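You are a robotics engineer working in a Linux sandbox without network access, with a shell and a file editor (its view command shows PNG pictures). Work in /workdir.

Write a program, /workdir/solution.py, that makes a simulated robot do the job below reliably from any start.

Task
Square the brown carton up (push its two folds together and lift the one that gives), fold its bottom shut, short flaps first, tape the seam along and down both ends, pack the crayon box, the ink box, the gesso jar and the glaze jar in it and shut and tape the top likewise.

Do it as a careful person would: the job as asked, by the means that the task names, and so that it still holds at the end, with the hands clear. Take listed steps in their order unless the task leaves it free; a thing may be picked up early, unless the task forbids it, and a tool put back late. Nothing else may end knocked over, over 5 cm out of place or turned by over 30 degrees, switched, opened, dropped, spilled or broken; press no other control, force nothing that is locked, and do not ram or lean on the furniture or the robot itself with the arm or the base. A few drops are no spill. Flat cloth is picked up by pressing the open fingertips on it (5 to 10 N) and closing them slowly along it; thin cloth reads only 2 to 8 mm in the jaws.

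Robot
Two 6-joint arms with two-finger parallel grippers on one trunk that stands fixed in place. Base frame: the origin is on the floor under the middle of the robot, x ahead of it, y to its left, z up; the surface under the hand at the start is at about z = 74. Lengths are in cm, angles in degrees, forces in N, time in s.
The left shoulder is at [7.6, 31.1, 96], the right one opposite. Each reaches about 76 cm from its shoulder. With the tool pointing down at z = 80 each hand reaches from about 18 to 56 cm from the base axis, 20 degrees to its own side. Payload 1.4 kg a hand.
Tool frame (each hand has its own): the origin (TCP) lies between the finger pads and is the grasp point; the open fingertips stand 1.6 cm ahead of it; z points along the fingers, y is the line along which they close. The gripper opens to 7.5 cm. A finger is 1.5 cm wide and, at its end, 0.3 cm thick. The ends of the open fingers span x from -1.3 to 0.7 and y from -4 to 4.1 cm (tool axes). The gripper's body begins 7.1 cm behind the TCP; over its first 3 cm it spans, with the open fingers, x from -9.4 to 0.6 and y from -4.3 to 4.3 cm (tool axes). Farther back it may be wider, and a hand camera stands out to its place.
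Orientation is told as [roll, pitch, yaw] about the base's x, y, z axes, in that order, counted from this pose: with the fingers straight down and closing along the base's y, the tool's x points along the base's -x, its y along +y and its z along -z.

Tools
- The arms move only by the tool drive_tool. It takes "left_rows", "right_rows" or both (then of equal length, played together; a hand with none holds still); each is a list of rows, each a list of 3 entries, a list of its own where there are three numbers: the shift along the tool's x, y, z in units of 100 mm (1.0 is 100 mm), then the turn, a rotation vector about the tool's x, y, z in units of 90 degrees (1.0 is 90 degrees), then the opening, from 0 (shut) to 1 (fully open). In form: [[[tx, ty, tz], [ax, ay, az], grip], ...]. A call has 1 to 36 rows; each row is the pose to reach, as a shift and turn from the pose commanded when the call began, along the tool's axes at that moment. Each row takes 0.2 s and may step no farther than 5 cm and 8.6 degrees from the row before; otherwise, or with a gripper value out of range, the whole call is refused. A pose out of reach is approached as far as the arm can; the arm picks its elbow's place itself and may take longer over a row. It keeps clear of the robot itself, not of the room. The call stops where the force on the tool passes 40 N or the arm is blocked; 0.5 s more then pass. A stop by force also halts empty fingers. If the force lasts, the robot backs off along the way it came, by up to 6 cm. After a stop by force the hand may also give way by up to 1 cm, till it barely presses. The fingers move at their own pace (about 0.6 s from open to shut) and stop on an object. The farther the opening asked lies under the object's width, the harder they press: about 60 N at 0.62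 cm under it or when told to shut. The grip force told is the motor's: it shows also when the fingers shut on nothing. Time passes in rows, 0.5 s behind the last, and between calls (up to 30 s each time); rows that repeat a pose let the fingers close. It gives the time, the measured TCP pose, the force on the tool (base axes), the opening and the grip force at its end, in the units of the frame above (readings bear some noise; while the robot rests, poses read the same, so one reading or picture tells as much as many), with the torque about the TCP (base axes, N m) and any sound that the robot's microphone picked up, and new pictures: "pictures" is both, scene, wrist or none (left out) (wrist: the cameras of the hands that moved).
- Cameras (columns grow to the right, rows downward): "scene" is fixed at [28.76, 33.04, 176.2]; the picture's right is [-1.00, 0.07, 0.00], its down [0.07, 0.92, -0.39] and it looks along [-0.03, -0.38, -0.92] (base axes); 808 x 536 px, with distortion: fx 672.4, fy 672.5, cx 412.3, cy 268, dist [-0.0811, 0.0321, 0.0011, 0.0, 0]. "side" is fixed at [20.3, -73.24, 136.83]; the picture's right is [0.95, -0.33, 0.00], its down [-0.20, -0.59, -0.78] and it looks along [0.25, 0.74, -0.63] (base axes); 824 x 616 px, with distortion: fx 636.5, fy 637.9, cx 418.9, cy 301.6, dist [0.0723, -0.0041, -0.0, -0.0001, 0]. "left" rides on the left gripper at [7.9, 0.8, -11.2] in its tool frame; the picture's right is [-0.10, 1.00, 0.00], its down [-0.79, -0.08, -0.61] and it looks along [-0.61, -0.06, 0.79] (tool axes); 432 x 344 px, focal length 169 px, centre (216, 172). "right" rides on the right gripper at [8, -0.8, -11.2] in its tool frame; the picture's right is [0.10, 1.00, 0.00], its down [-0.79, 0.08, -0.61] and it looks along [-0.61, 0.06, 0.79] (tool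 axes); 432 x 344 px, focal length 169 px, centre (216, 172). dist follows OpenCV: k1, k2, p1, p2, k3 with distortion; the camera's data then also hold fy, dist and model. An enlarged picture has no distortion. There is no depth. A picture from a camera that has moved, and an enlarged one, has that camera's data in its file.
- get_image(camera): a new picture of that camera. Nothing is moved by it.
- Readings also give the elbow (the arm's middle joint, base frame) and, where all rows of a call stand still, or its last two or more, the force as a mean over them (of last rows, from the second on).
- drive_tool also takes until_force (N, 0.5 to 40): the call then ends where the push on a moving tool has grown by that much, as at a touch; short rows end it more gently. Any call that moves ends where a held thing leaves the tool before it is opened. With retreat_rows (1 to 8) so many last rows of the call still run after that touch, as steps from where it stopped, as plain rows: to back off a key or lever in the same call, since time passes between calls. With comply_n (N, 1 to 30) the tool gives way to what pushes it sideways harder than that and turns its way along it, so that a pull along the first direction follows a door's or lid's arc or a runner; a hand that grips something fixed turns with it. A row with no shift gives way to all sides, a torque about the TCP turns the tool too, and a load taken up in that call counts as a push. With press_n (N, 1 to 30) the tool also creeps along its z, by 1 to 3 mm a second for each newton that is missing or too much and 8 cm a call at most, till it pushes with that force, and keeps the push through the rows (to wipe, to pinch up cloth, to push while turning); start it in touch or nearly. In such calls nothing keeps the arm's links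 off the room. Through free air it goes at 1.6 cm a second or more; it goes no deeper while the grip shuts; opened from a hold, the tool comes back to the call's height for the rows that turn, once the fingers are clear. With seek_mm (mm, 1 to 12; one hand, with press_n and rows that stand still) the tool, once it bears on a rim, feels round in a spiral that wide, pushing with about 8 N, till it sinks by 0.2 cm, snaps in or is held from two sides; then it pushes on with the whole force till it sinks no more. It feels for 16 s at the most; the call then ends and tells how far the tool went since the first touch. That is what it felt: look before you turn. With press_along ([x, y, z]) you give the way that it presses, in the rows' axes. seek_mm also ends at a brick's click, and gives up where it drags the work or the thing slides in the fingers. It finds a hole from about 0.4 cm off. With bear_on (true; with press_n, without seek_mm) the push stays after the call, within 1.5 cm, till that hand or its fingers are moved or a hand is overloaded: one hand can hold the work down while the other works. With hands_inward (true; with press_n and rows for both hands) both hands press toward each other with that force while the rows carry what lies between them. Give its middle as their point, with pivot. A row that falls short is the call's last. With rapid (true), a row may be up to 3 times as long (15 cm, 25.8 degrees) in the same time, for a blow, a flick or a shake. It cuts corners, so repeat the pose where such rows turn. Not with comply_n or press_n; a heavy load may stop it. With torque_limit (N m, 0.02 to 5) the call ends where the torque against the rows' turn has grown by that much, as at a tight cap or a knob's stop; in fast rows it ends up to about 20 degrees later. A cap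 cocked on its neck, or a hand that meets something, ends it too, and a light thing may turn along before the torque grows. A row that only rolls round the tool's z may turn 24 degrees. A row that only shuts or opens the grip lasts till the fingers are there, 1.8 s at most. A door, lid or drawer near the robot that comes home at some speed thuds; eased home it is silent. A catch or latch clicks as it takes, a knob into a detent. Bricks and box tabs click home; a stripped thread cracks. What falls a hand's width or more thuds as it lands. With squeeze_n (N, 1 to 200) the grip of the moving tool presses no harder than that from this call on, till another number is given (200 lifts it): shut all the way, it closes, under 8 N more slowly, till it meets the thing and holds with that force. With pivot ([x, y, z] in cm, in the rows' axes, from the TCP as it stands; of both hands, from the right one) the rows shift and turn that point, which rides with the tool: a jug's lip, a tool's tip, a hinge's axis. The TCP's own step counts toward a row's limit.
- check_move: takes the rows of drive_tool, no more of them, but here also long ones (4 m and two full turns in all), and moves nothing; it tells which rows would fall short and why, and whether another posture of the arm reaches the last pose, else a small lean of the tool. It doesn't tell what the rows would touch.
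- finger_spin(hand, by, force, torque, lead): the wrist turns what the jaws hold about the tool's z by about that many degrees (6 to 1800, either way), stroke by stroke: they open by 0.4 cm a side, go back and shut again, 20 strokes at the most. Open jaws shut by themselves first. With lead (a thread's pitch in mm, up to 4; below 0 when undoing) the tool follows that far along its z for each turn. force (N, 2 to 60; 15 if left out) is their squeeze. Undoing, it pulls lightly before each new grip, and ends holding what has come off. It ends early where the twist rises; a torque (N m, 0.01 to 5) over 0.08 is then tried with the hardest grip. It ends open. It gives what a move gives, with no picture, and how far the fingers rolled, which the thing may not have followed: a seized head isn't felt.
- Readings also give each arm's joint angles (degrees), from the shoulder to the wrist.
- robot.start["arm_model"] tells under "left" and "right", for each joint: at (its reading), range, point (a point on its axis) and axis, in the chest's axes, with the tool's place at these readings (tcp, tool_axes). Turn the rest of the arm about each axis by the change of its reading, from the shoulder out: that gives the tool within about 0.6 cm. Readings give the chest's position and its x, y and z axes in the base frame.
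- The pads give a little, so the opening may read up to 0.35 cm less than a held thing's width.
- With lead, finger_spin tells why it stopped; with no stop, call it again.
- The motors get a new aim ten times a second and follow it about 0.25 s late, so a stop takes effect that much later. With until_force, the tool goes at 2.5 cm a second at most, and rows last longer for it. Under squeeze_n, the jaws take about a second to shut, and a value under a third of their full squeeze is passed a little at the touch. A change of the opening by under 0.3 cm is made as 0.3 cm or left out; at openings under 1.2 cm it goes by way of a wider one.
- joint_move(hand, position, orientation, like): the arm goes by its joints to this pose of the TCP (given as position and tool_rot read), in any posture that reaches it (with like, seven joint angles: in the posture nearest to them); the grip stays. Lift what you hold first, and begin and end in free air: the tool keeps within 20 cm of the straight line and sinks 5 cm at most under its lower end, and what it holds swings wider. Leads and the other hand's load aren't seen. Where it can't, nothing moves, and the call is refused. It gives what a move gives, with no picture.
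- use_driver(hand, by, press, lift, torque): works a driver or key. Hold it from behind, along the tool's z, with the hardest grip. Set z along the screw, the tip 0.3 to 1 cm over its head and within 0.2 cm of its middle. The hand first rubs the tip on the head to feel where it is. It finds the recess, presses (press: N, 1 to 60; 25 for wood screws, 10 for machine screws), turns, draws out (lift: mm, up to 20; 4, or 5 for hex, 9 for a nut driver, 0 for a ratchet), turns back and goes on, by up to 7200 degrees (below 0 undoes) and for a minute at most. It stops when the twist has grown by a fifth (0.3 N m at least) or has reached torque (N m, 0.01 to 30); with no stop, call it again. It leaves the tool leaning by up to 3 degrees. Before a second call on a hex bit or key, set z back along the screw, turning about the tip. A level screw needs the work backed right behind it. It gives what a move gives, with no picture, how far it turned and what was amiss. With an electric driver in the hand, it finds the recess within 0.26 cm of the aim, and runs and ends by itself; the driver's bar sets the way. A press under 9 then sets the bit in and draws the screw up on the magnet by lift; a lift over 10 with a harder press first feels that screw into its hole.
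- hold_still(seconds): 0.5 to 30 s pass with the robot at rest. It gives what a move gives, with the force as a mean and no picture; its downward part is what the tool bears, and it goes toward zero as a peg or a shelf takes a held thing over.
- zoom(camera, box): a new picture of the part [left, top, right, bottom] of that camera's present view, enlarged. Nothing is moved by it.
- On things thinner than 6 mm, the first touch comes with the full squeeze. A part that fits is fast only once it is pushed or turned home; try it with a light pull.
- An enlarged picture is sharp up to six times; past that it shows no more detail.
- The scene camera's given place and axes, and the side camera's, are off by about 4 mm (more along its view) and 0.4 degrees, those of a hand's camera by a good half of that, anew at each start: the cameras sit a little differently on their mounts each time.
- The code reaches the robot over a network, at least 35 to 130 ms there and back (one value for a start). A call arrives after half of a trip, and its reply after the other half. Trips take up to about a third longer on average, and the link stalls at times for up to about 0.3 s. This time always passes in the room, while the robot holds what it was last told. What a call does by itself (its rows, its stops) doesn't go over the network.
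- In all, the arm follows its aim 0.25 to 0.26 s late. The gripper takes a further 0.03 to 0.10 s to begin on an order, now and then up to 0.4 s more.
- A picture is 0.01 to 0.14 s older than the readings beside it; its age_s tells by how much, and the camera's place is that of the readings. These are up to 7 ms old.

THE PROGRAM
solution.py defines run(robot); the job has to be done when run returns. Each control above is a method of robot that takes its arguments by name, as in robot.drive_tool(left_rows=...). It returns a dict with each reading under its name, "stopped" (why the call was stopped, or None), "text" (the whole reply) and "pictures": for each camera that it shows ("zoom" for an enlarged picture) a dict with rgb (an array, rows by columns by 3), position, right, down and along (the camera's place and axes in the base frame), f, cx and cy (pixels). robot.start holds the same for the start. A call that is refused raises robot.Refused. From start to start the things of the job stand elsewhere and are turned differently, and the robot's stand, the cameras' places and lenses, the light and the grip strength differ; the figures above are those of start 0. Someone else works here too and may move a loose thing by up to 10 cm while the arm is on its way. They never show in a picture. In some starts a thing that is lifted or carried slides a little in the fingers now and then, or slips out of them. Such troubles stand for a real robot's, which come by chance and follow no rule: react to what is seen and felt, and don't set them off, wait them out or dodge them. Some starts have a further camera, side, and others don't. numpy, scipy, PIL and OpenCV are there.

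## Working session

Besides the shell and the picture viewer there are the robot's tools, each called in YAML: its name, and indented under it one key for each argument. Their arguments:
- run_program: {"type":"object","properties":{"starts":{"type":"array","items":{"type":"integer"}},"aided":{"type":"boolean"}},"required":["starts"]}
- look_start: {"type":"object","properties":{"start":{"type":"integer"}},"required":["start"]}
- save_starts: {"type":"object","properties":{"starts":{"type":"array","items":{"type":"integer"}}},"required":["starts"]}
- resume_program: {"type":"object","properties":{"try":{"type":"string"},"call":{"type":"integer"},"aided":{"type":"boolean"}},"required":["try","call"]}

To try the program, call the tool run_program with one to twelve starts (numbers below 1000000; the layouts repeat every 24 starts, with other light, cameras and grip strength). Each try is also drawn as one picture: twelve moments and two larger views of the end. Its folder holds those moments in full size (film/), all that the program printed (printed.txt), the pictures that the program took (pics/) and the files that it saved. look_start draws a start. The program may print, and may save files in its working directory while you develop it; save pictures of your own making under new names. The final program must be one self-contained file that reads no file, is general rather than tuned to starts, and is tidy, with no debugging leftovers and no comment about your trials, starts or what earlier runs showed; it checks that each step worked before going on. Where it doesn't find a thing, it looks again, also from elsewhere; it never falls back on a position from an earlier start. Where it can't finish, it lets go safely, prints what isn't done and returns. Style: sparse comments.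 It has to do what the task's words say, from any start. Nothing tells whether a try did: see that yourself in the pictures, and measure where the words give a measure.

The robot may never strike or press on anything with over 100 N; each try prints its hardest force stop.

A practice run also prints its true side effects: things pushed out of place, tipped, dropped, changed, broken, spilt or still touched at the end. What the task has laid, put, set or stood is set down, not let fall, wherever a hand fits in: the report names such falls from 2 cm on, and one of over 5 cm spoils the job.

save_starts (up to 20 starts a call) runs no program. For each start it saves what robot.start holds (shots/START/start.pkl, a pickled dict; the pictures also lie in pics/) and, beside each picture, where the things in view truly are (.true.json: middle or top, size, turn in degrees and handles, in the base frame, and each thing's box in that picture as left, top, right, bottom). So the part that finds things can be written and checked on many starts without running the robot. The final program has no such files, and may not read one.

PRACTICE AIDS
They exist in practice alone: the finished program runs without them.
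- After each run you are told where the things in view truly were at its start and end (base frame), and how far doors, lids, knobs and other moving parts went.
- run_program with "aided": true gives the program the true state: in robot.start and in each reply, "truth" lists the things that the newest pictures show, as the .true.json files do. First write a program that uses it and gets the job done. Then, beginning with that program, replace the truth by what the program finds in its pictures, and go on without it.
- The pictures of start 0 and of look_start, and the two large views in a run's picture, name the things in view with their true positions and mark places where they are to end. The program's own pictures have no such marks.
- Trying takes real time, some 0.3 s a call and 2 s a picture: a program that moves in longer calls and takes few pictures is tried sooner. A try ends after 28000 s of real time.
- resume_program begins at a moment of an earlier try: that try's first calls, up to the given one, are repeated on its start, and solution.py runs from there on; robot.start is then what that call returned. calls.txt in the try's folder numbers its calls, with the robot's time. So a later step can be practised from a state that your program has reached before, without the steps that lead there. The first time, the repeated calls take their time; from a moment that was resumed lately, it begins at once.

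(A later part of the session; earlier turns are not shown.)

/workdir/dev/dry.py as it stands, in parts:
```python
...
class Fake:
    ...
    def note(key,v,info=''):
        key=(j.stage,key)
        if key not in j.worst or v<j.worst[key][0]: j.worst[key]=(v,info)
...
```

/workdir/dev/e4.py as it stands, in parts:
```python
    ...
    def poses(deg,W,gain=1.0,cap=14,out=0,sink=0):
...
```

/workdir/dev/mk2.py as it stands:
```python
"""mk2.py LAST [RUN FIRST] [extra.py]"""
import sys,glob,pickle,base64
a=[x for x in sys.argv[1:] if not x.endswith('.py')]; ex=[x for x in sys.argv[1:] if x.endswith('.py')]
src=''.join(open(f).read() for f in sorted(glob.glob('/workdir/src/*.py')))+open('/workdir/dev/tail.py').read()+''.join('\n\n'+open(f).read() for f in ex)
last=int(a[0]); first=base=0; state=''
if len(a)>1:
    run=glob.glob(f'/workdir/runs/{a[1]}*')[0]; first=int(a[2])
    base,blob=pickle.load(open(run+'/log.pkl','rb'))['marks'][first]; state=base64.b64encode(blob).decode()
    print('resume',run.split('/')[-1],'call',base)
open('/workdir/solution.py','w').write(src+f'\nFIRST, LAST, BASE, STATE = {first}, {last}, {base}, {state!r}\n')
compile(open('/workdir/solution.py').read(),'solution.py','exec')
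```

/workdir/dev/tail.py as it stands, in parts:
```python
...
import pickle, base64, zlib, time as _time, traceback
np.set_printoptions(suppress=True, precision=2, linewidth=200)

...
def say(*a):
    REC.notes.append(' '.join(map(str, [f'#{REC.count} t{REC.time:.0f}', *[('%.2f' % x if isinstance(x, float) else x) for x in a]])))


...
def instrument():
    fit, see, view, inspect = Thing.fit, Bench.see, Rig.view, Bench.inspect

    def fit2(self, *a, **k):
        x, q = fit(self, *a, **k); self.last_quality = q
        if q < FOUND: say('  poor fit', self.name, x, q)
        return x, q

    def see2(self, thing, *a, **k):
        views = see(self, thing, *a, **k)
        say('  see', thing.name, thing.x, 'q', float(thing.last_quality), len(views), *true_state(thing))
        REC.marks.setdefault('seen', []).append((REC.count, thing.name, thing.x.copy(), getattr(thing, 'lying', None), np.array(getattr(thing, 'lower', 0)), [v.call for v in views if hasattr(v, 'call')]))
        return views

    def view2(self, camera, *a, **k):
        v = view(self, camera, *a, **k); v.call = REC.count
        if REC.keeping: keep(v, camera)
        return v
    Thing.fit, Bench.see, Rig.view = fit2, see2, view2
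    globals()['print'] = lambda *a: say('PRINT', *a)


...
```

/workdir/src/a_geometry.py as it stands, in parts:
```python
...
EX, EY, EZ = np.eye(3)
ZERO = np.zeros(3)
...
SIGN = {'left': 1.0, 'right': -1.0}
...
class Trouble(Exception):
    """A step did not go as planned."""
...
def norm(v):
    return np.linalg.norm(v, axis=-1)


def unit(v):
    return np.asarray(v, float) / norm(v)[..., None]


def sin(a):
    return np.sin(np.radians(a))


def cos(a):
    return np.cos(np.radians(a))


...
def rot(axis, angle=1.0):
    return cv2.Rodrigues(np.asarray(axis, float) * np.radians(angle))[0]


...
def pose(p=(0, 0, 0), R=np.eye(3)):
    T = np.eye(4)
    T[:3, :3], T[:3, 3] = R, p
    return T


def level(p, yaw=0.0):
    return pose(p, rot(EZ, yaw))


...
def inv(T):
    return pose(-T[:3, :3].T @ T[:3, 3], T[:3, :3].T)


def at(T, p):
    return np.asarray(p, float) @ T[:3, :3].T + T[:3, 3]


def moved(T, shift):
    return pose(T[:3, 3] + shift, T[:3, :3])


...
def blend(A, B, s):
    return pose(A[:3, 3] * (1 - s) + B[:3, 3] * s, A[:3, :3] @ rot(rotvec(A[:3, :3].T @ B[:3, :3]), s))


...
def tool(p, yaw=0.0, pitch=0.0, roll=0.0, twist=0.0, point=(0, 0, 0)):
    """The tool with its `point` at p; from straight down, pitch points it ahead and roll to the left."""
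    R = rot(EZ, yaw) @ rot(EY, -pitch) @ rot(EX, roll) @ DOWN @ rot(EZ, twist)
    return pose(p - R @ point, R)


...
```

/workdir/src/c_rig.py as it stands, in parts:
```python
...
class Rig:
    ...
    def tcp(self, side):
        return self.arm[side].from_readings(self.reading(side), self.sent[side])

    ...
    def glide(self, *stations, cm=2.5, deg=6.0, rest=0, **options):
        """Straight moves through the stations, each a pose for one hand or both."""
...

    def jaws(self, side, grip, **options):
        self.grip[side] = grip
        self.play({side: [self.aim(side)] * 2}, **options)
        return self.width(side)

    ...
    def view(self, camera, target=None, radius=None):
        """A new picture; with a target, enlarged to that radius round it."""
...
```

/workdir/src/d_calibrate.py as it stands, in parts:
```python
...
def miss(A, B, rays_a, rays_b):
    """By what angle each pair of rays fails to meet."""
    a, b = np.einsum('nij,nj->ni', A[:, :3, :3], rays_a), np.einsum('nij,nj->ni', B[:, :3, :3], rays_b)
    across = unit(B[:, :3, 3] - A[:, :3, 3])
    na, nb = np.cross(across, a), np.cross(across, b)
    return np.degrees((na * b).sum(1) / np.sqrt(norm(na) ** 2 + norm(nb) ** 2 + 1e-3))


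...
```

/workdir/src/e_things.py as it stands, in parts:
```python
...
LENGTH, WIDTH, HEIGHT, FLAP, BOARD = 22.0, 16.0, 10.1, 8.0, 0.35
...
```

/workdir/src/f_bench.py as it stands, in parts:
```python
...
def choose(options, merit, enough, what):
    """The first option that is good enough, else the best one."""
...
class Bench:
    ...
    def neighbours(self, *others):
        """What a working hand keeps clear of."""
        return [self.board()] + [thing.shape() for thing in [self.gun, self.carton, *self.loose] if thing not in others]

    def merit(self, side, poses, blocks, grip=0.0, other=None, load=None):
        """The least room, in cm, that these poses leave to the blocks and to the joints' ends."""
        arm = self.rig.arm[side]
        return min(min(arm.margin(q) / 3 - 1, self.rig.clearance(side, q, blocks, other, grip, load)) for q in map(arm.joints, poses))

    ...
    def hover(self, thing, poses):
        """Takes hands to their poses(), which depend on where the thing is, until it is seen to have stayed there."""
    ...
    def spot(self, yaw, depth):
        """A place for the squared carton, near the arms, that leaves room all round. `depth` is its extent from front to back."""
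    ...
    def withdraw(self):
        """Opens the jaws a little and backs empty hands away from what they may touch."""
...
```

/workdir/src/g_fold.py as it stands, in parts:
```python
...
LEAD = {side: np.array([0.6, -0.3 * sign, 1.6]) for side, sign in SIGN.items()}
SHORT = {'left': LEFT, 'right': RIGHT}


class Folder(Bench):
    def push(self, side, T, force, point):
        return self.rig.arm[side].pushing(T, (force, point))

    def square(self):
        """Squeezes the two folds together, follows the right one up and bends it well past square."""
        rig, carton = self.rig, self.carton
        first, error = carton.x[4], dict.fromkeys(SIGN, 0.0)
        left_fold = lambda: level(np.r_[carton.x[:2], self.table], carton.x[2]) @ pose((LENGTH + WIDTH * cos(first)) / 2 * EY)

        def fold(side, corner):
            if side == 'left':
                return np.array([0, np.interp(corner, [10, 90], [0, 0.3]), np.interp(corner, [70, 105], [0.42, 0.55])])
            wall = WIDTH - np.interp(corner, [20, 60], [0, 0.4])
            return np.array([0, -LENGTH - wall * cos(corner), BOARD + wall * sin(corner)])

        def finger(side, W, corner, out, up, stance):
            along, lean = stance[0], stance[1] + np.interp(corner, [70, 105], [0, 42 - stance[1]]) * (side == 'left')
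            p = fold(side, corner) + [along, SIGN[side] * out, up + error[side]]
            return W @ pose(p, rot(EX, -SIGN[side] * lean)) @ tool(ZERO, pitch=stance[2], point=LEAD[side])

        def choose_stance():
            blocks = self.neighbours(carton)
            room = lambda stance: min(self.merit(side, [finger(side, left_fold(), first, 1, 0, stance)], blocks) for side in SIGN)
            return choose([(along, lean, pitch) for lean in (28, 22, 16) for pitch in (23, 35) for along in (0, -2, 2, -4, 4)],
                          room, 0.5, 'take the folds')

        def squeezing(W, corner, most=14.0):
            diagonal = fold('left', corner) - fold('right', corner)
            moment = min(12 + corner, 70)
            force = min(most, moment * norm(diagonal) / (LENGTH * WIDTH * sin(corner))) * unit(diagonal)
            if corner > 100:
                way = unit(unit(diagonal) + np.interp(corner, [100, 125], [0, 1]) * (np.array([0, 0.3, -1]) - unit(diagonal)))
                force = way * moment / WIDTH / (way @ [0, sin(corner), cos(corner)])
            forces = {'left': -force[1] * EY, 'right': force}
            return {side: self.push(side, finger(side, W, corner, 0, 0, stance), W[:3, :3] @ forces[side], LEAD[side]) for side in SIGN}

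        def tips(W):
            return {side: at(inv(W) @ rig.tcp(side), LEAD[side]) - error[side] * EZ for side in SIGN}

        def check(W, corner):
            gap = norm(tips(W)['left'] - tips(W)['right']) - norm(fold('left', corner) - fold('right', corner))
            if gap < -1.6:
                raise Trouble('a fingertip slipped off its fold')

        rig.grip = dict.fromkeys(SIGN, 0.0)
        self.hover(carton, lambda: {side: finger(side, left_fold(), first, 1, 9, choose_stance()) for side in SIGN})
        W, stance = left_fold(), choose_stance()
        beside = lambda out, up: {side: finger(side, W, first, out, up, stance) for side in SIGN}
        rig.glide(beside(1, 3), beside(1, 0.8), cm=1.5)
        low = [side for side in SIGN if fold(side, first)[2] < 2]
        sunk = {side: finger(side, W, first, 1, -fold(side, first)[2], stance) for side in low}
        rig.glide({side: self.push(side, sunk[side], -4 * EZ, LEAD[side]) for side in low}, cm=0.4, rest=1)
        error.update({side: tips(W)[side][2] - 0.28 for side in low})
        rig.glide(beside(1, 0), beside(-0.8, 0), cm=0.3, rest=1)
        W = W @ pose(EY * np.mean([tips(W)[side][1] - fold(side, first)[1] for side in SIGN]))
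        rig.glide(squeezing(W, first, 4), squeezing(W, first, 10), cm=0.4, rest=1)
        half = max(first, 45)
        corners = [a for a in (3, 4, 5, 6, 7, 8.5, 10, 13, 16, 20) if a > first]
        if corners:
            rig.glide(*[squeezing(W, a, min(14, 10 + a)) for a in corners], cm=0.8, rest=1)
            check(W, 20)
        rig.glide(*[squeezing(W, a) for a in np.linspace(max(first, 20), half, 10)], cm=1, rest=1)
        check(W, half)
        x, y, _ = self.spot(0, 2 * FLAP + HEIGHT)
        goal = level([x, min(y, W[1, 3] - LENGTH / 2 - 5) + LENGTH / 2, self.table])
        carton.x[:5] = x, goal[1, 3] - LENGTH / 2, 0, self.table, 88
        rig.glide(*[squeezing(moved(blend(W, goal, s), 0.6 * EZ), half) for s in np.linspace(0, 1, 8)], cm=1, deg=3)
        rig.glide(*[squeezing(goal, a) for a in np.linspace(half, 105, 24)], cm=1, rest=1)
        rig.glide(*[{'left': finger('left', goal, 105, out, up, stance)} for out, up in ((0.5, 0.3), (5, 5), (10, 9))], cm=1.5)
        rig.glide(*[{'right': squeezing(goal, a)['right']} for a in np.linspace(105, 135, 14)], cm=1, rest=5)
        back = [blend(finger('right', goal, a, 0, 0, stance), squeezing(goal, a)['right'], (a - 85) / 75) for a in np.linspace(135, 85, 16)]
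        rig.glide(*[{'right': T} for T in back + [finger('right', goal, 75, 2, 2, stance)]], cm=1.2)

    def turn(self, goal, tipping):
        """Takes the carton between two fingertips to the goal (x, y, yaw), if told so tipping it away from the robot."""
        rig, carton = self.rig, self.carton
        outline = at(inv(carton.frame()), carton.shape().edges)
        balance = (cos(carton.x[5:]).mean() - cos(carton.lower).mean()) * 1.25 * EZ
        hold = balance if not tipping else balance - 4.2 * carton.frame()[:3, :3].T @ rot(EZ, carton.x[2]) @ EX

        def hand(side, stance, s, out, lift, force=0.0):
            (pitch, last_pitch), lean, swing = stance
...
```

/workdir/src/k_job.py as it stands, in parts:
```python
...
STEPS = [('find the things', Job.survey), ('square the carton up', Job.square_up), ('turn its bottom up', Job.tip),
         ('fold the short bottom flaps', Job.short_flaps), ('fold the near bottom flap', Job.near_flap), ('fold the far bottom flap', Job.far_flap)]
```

```bash
cd /workdir; python3 - <<'E'
s=open('/workdir/src/c_rig.py').read()
s=s.replace('''    def jaws(self''','''    def settle(self, poses, points, within=0.07):
        """Corrects the aims until each hand's point stands where its pose has it. Returns the corrections."""
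        trims = dict.fromkeys(poses, ZERO)
        for _ in range(6):
            self.glide({side: moved(T, trims[side]) for side, T in poses.items()}, cm=1.0, rest=1)
            misses = {side: at(T, points[side]) - at(self.tcp(side), points[side]) for side, T in poses.items()}
            if all(abs(miss[2]) < within and norm(miss) < 3 * within for miss in misses.values()):
                break
            trims = {side: np.clip(trims[side] + 0.8 * misses[side], -1.2, 1.2) for side in poses}
        return trims

    def jaws(self''')
open('/workdir/src/c_rig.py','w').write(s)

s=open('/workdir/src/g_fold.py').read()
a=s.index("    def square(self)"); b=s.index("    def turn(self")
s=s[:a]+'''    def square(self):
        """Squeezes the two folds together, follows the right one up and bends it well past square."""
        rig, carton = self.rig, self.carton
        first, error = (2.0 if carton.x[4] < 7 else carton.x[4]), dict.fromkeys(SIGN, 0.0)
        left_fold = lambda: level(np.r_[carton.x[:2], self.table], carton.x[2]) @ pose((LENGTH + WIDTH * cos(first)) / 2 * EY)

        def fold(side, corner):
            if side == 'left':
                return np.array([0, np.interp(corner, [10, 90], [0, 0.3]), np.interp(corner, [70, 105], [0.42, 0.55]) + self.left_trim])
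            wall = WIDTH - np.interp(corner, [20, 60], [0, 0.4])
            return np.array([0, -LENGTH - wall * cos(corner), BOARD + wall * sin(corner) + self.fold_trim])

        def finger(side, W, corner, out, up, stance):
            along, lean, pitch = stance
            lean += np.interp(corner, [70, 105], [0, 42 - lean]) * (side == 'left')
            p = fold(side, corner) + [along, SIGN[side] * out, up + error[side]]
            return W @ pose(p, rot(EX, -SIGN[side] * lean)) @ tool(ZERO, pitch=pitch, point=LEAD[side])

        def choose_stance():
            blocks, places = self.neighbours(carton), ((first, 1, 0), (first, 1, 8), (75, 0, 0))
            room = lambda stance: min(self.merit(side, [finger(side, left_fold(), *place, stance) for place in places], blocks) for side in SIGN)
            return choose([(along, lean, pitch) for lean in (28, 22) for pitch in (23, 35) for along in (0, -2, 2, -4, 4)],
                          room, 0.3, 'take the folds')

        def squeezing(W, corner, most=16.0):
            diagonal = fold('left', corner) - fold('right', corner)
            moment = min(12 + corner, 70)
            force = min(most, moment * norm(diagonal) / (LENGTH * WIDTH * sin(corner))) * unit(diagonal)
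            if corner > 100:
                way = unit(unit(diagonal) + np.interp(corner, [100, 125], [0, 1]) * (np.array([0, 0.3, -1]) - unit(diagonal)))
                force = way * moment / WIDTH / (way @ [0, sin(corner), cos(corner)])
            forces = {'left': -force[1] * EY, 'right': force}
            return {side: self.push(side, finger(side, W, corner, 0, 0, stance), W[:3, :3] @ forces[side], LEAD[side]) for side in SIGN}

        def tip(side):
            return at(inv(W) @ rig.tcp(side), LEAD[side]) - error[side] * EZ

        rig.grip = dict.fromkeys(SIGN, 0.0)
        self.hover(carton, lambda: {side: finger(side, left_fold(), first, 1, 8, choose_stance()) for side in SIGN})
        W, stance = left_fold(), choose_stance()
        beside = lambda out, up: {side: finger(side, W, first, out, up, stance) for side in SIGN}
        rig.glide(beside(1, 3), beside(1, 0.8), cm=1.5)
        low = [side for side in SIGN if fold(side, first)[2] < 2]
        for depth in (0.3, 0.1):
            sunk = {side: finger(side, W, first, 1, TIP_CORNER - depth - fold(side, first)[2], stance) for side in low}
            rig.glide({side: self.push(side, sunk[side], -3 * EZ, LEAD[side]) for side in low}, cm=0.4, rest=1)
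            error.update({side: error[side] + tip(side)[2] - TIP_CORNER for side in low})
            note('touch', error, rig.now['left_contact_force'], rig.now['right_contact_force'])
        rig.glide(beside(1, 0.5))
        trims = rig.settle(beside(0.6, 0), LEAD)
        note('settled', tip('left'), tip('right'), trims)
        rig.glide({side: moved(T, trims[side]) for side, T in beside(-0.8, 0).items()}, cm=0.3, rest=1)
        note('touching', tip('left'), tip('right'))
        W = W @ pose(EY * np.mean([tip(side)[1] - fold(side, first)[1] for side in SIGN]))
        half = max(first, 45)
        corners = [first] + [a for a in (3, 4, 5, 6, 7, 8.5, 10, 13, 16, 20, 24, 28, 32, 36, 40, 45) if a > first]
        opening = [squeezing(W, first, 4)] + [squeezing(W, a, min(16, 9 + a)) for a in corners]
        rig.glide(*opening, cm=0.7, rest=1)
        slack = norm(tip('left') - tip('right')) - norm(fold('left', half) - fold('right', half))
        note('slack', slack)
        if abs(slack) > 1.4 or TEST(self):
            rig.glide(*(opening[::-2] if slack > -1.4 else []), beside(1.5, 0.5), cm=1)
            self.fold_trim += 0.2 if slack > 0 else -0.25
            raise Trouble('the carton did not give' if slack > 0 else 'a fingertip slipped off its fold')
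        x, y, _ = self.spot(0, 2 * FLAP + HEIGHT)
        goal = level([x, min(y + LENGTH / 2, W[1, 3] - 5 * (first < 45)), self.table])
        carton.x[:5] = x, goal[1, 3] - LENGTH / 2, 0, self.table, 88
        rig.glide(*[squeezing(moved(blend(W, goal, s), 0.6 * EZ), half) for s in np.linspace(0, 1, 8)], cm=1, deg=3)
        rig.glide(*[squeezing(goal, a) for a in np.linspace(half, 105, 24)], cm=1, rest=1)
        rig.glide(*[{'left': finger('left', goal, 105, out, up, stance)} for out, up in ((0.5, 0.3), (5, 5), (10, 9))], cm=1.5)
        rig.glide(*[{'right': squeezing(goal, a)['right']} for a in np.linspace(105, 135, 14)], cm=1, rest=5)
        back = [blend(finger('right', goal, a, 0, 0, stance), squeezing(goal, a)['right'], (a - 85) / 75) for a in np.linspace(135, 85, 16)]
        rig.glide(*[{'right': T} for T in back + [finger('right', goal, 75, 2, 2, stance)]], cm=1.2)

'''+s[b:]
s=s.replace("class Folder(Bench):\n","class Folder(Bench):\n    fold_trim = left_trim = 0.0\n\n")
s=s.replace("SHORT = {","TIP_CORNER = 0.28\nnote = lambda *a: None\nTEST = lambda job: False\nSHORT = {")
open('/workdir/src/g_fold.py','w').write(s)
s=open('/workdir/dev/tail.py').read()
s=s.replace("    globals()['print'] =","    globals()['note'] = lambda *a: say('   .', *[{k: np.round(v, 2) for k, v in x.items()} if isinstance(x, dict) else x for x in a])\n    globals()['print'] =")
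s=s.replace("np.set_printoptions(suppress=True, precision=2, linewidth=200)","np.set_printoptions(suppress=True, precision=2, linewidth=200, legacy='1.25')")
open('/workdir/dev/tail.py','w').write(s)
E
cat > tmp/hook.py <<'E'
def TEST(job):
    job.rig.view('scene', np.array([48, -22, 80]), 25); say('RESULT', job.left_trim, job.fold_trim, REC.truth['left wall']['now'], job.rig.now['left_contact_force'], job.rig.now['right_contact_force']); return True
def sq(job):
    for l, r in ((0, -0.3), (0, -0.15), (0, 0), (0, 0.15), (0, 0.3), (0, 0.45), (-0.15, 0.1), (0.15, 0.1), (0.3, 0.1), (0.15, -0.1)):
        job.left_trim, job.fold_trim = l, r; say('TRY', l, r)
        try: job.square()
        except Trouble as e: say(e); job.withdraw()
STEPS[1] = ('sq', sq)
E
python3 dev/mk2.py 1 044_start56 1 tmp/hook.py
```

```text
resume 044_start56 call 50
```

resume_program:
  try: "044_start56"
  call: 50
  aided: true

```text
start 56: the program ran to its end; ended at 433 s after 209 calls; force stops 0; side effects: none; picture: runs/046_start56/film.png
truly, at the start (base frame, cm): brown carton middle [54.0, -18.5, 74.2], turned -90.0 degrees; crayon box middle [53.5, 2.5, 75.2], turned -87.0 degrees; brown carton inside top [49.5, -18.5, 82.3], turned -90.0 degrees; ink box middle [65.6, 0.9, 75.8], turned -54.0 degrees; gesso jar middle [45.6, -1.1, 76.0], turned -52.0 degrees; glaze jar middle [45.2, 9.5, 76.0], turned -74.0 degrees; brown carton front bottom flap middle [44.9, -18.5, 74.2], turned to 0.0 degrees (shut 90.0, open 0.0); brown carton back bottom flap middle [44.9, -34.5, 75.1], turned to 0.0 degrees (shut 90.0, open 0.0); brown carton left bottom flap middle [45.3, -15.5, 74.8], turned to 0.0 degrees (shut 90.0, open 0.0); brown carton left wall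 middle [54.0, -15.5, 74.8], turned to 2.0 degrees (shut 90.0, open 0.0); brown carton back wall middle [54.0, -34.5, 75.1], turned to 178.0 degrees (shut 90.0, open 0.0); brown carton left top flap middle [62.7, -15.5, 74.8], turned to 0.0 degrees (shut 90.0, open 0.0); brown carton front top flap middle [63.1, -18.5, 74.2], turned to 0.0 degrees (shut 90.0, open 0.0); brown carton back top flap middle [63.1, -34.5, 75.1], turned to 0.0 degrees (shut 90.0, open 0.0)
truly, at the end (base frame, cm): brown carton middle [52.4, -14.8, 74.2], turned -91.0 degrees; crayon box middle [54.4, 1.9, 75.2], turned -82.0 degrees; brown carton inside top [47.9, -14.7, 82.3], turned -91.0 degrees; ink box middle [65.6, 0.9, 75.8], turned -54.0 degrees; gesso jar middle [44.9, -1.1, 76.0], turned -47.0 degrees; glaze jar middle [45.2, 9.5, 76.0], turned -74.0 degrees; brown carton left wall middle [52.4, -11.6, 76.1], turned to 11.3 degrees (shut 90.0, open 0.0); brown carton left bottom flap middle [43.7, -11.4, 76.1], turned to 0.2 degrees (shut 90.0, open 0.0); brown carton right wall middle [52.1, -33.7, 75.8], turned to 11.3 degrees (shut 90.0, open 0.0); brown carton right bottom flap middle [43.4, -33.5, 75.7], turned to -0.1 degrees (shut 90.0, open 0.0); brown carton back wall middle [52.2, -30.4, 77.7], turned to 168.7 degrees (shut 90.0, open 0.0); brown carton front bottom flap middle [43.3, -14.6, 74.2], turned to 0.3 degrees (shut 90.0, open 0.0); brown carton back bottom flap middle [43.0, -30.3, 77.7], turned to 0.2 degrees (shut 90.0, open 0.0); brown carton left top flap middle [61.2, -11.7, 76.1], turned to -0.0 degrees (shut 90.0, open 0.0); red tape gun middle [56.3, -56.0, 76.9], turned 0.0 degrees; brown carton right top flap middle [60.9, -33.8, 75.8], turned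 to 0.1 degrees (shut 90.0, open 0.0)
truly, parts that move: brown carton front bottom flap turns from 90 (shut) to 0 (open) degrees: 0 at the start, 0 to 0.4 on the way, 0.3 at the end; brown carton back bottom flap turns from 90 (shut) to 0 (open) degrees: 0 at the start, 0 to 0.2 on the way, 0.2 at the end; brown carton left bottom flap turns from 90 (shut) to 0 (open) degrees: 0 at the start, 0 to 0.2 on the way, 0.2 at the end; brown carton left wall turns from 90 (shut) to 0 (open) degrees: 2 at the start, 2 to 55.3 on the way, 11.3 at the end; brown carton back wall turns from 90 (shut) to 0 (open) degrees: 178 at the start, 124.7 to 178 on the way, 168.7 at the end; brown carton left top flap turns from 90 (shut) to 0 (open) degrees: 0 at the start, 0 to 0 on the way, -0 at the end; brown carton front top flap turns from 90 (shut) to 0 (open) degrees: 0 at the start, 0 to 0.4 on the way, 0.4 at the end; brown carton back top flap turns from 90 (shut) to 0 (open) degrees: 0 at the start, 0 to 0 on the way, 0 at the end
ok 259 432 430
```

```bash
cd /workdir; grep -v 'see cart' runs/046_start56/notes.txt | sed 's/^#[0-9]* t[0-9]* *//; s/array//g' | cut -c1-170 | grep -v '^the carton\|^a fing'
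```

```text
== 1 sq
TRY 0 -0.30
. touch {'left': -0.41, 'right': -0.32} [-3.3, 2.4, 5.5] [0.9, -0.4, 4.6]
. touch {'left': -0.4, 'right': -0.33} [-1.5, 1.8, 8.8] [-0.4, -1.0, 4.7]
. settled [0.05 0.58 0.47] [ -0.06 -38.55   0.56] {'left': ([-0.07,  0.07, -0.16]), 'right': ([0.05, 0.02, 0.03])}
. touching [ 0.07 -0.26  0.31] [  0.2  -37.61   0.55]
. slack 2.14
TRY 0 -0.15
. touch {'left': -0.4, 'right': -0.31} [-2.6, 2.9, 5.2] [-0.2, -0.2, 2.3]
. touch {'left': -0.39, 'right': -0.31} [-3.8, 4.3, 6.8] [-0.1, 0.0, 3.5]
. settled [-0.1   0.54  0.35] [  0.15 -38.59   0.89] {'left': ([0.09, 0.01, 0.13]), 'right': ([-0.1 , -0.  ,  0.04])}
. touching [ 0.06 -0.32  0.52] [  0.06 -37.64   0.58]
. slack 2.10
TRY 0 0
. touch {'left': -0.34, 'right': -0.3} [0.4, 0.7, 4.4] [-1.1, -0.5, 4.2]
. touch {'left': -0.37, 'right': -0.3} [-1.9, 1.8, 6.3] [-1.4, -0.3, 4.1]
. settled [-0.03  0.55  0.4 ] [  0.14 -38.7    0.91] {'left': ([-0.04,  0.1 , -0.24]), 'right': ([-0.05, -0.03,  0.04])}
. touching [-0.06 -0.28  0.31] [  0.13 -37.66   0.73]
. slack 2.20
TRY 0 0.15
. touch {'left': -0.4, 'right': -0.31} [-0.8, 1.9, 5.5] [-1.2, -0.8, 3.8]
. touch {'left': -0.4, 'right': -0.32} [-0.8, 1.9, 6.6] [-0.6, 0.4, 4.6]
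. settled [0.03 0.6  0.48] [ -0.02 -38.64   1.02] {'left': ([ 0.  ,  0.01, -0.24]), 'right': ([-0.12, -0.05,  0.07])}
. touching [ 0.07 -0.31  0.3 ] [  0.05 -37.69   0.84]
. slack 2.10
TRY 0 0.30
. touch {'left': -0.38, 'right': -0.29} [0.4, 0.1, 6.7] [0.6, -0.6, 4.2]
. touch {'left': -0.45, 'right': -0.3} [-1.0, 2.7, 7.5] [-0.2, -0.9, 4.9]
. settled [0.05 0.58 0.38] [ -0.02 -38.58   1.25] {'left': ([-0.  ,  0.01, -0.16]), 'right': ([-0.17,  0.  ,  0.19])}
. touching [ 0.01 -0.3   0.33] [  0.05 -37.67   1.2 ]
. slack -0.39
RESULT 0 0.30 43.90 [1.9, 5.4, -1.3] [0.1, -6.4, 3.0]
TRY 0 0.45
. touch {'left': -0.38, 'right': -0.36} [-2.0, 2.6, 4.2] [-1.4, 0.3, 4.9]
. touch {'left': -0.38, 'right': -0.36} [-1.1, 1.8, 7.5] [-0.7, -0.9, 6.2]
. settled [-0.08  0.69  0.39] [  0.11 -38.59   1.46] {'left': ([ 0.01,  0.02, -0.1 ]), 'right': ([-0.21, -0.05,  0.02])}
. touching [-0.06 -0.41  0.53] [ -0.03 -37.53   1.27]
. slack -2.06
TRY -0.15 0.10
. touch {'left': -0.42, 'right': -0.33} [-1.6, 1.6, 5.5] [-0.1, 1.1, 2.8]
. touch {'left': -0.38, 'right': -0.32} [-3.7, 2.6, 6.3] [-1.5, 0.3, 4.6]
. settled [-0.03  0.6   0.33] [  0.   -38.64   0.97] {'left': ([-0.  , -0.03, -0.29]), 'right': ([-0.15, -0.12,  0.07])}
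. touching [ 0.09 -0.58  0.47] [ -0.04 -37.15   1.03]
. slack -3.66
TRY 0.15 0.10
. touch {'left': -0.41, 'right': 0.0} [-0.5, 1.2, 4.8] [0.3, -0.6, 0.8]
. touch {'left': -0.42, 'right': 0.0} [-0.7, 1.4, 7.3] [-1.1, 0.1, 0.5]
. settled [4.04 0.56 0.77] [  3.89 -38.08   4.66] {'left': ([ 0.14,  0.03, -0.17]), 'right': ([-0.19, -0.14,  0.04])}
. touching [ 4.07 -0.41  0.54] [  3.94 -37.1    4.61]
. slack -2.23
TRY 0.30 0.10
. touch {'left': -0.41, 'right': 0.0} [0.8, 1.1, 5.6] [0.3, 0.5, 0.8]
. touch {'left': -0.41, 'right': 0.0} [-0.4, 1.8, 7.0] [-0.6, -0.5, 0.1]
. settled [3.96 0.69 0.52] [  4.09 -37.99   5.31] {'left': ([ 0.19,  0.  , -0.05]), 'right': ([-0.21, -0.01, -0.07])}
. touching [ 4.1  -0.35  0.85] [  4.06 -36.89   4.93]
. slack -3.33
TRY 0.15 -0.10
. touch {'left': 1.56, 'right': 0.0} [-2.9, 1.4, 11.3] [0.0, -0.6, 0.8]
. touch {'left': 0.47, 'right': 0.0} [0.9, -0.4, -0.5] [-0.2, 0.9, 0.2]
. settled [-2.08  0.63  0.59] [ -1.98 -37.93   5.23] {'left': ([ 0.03,  0.  , -0.18]), 'right': ([-0.07, -0.11,  0.12])}
. touching [-2.03 -0.72  0.7 ] [ -1.94 -36.44   5.21]
. slack -6.11
```

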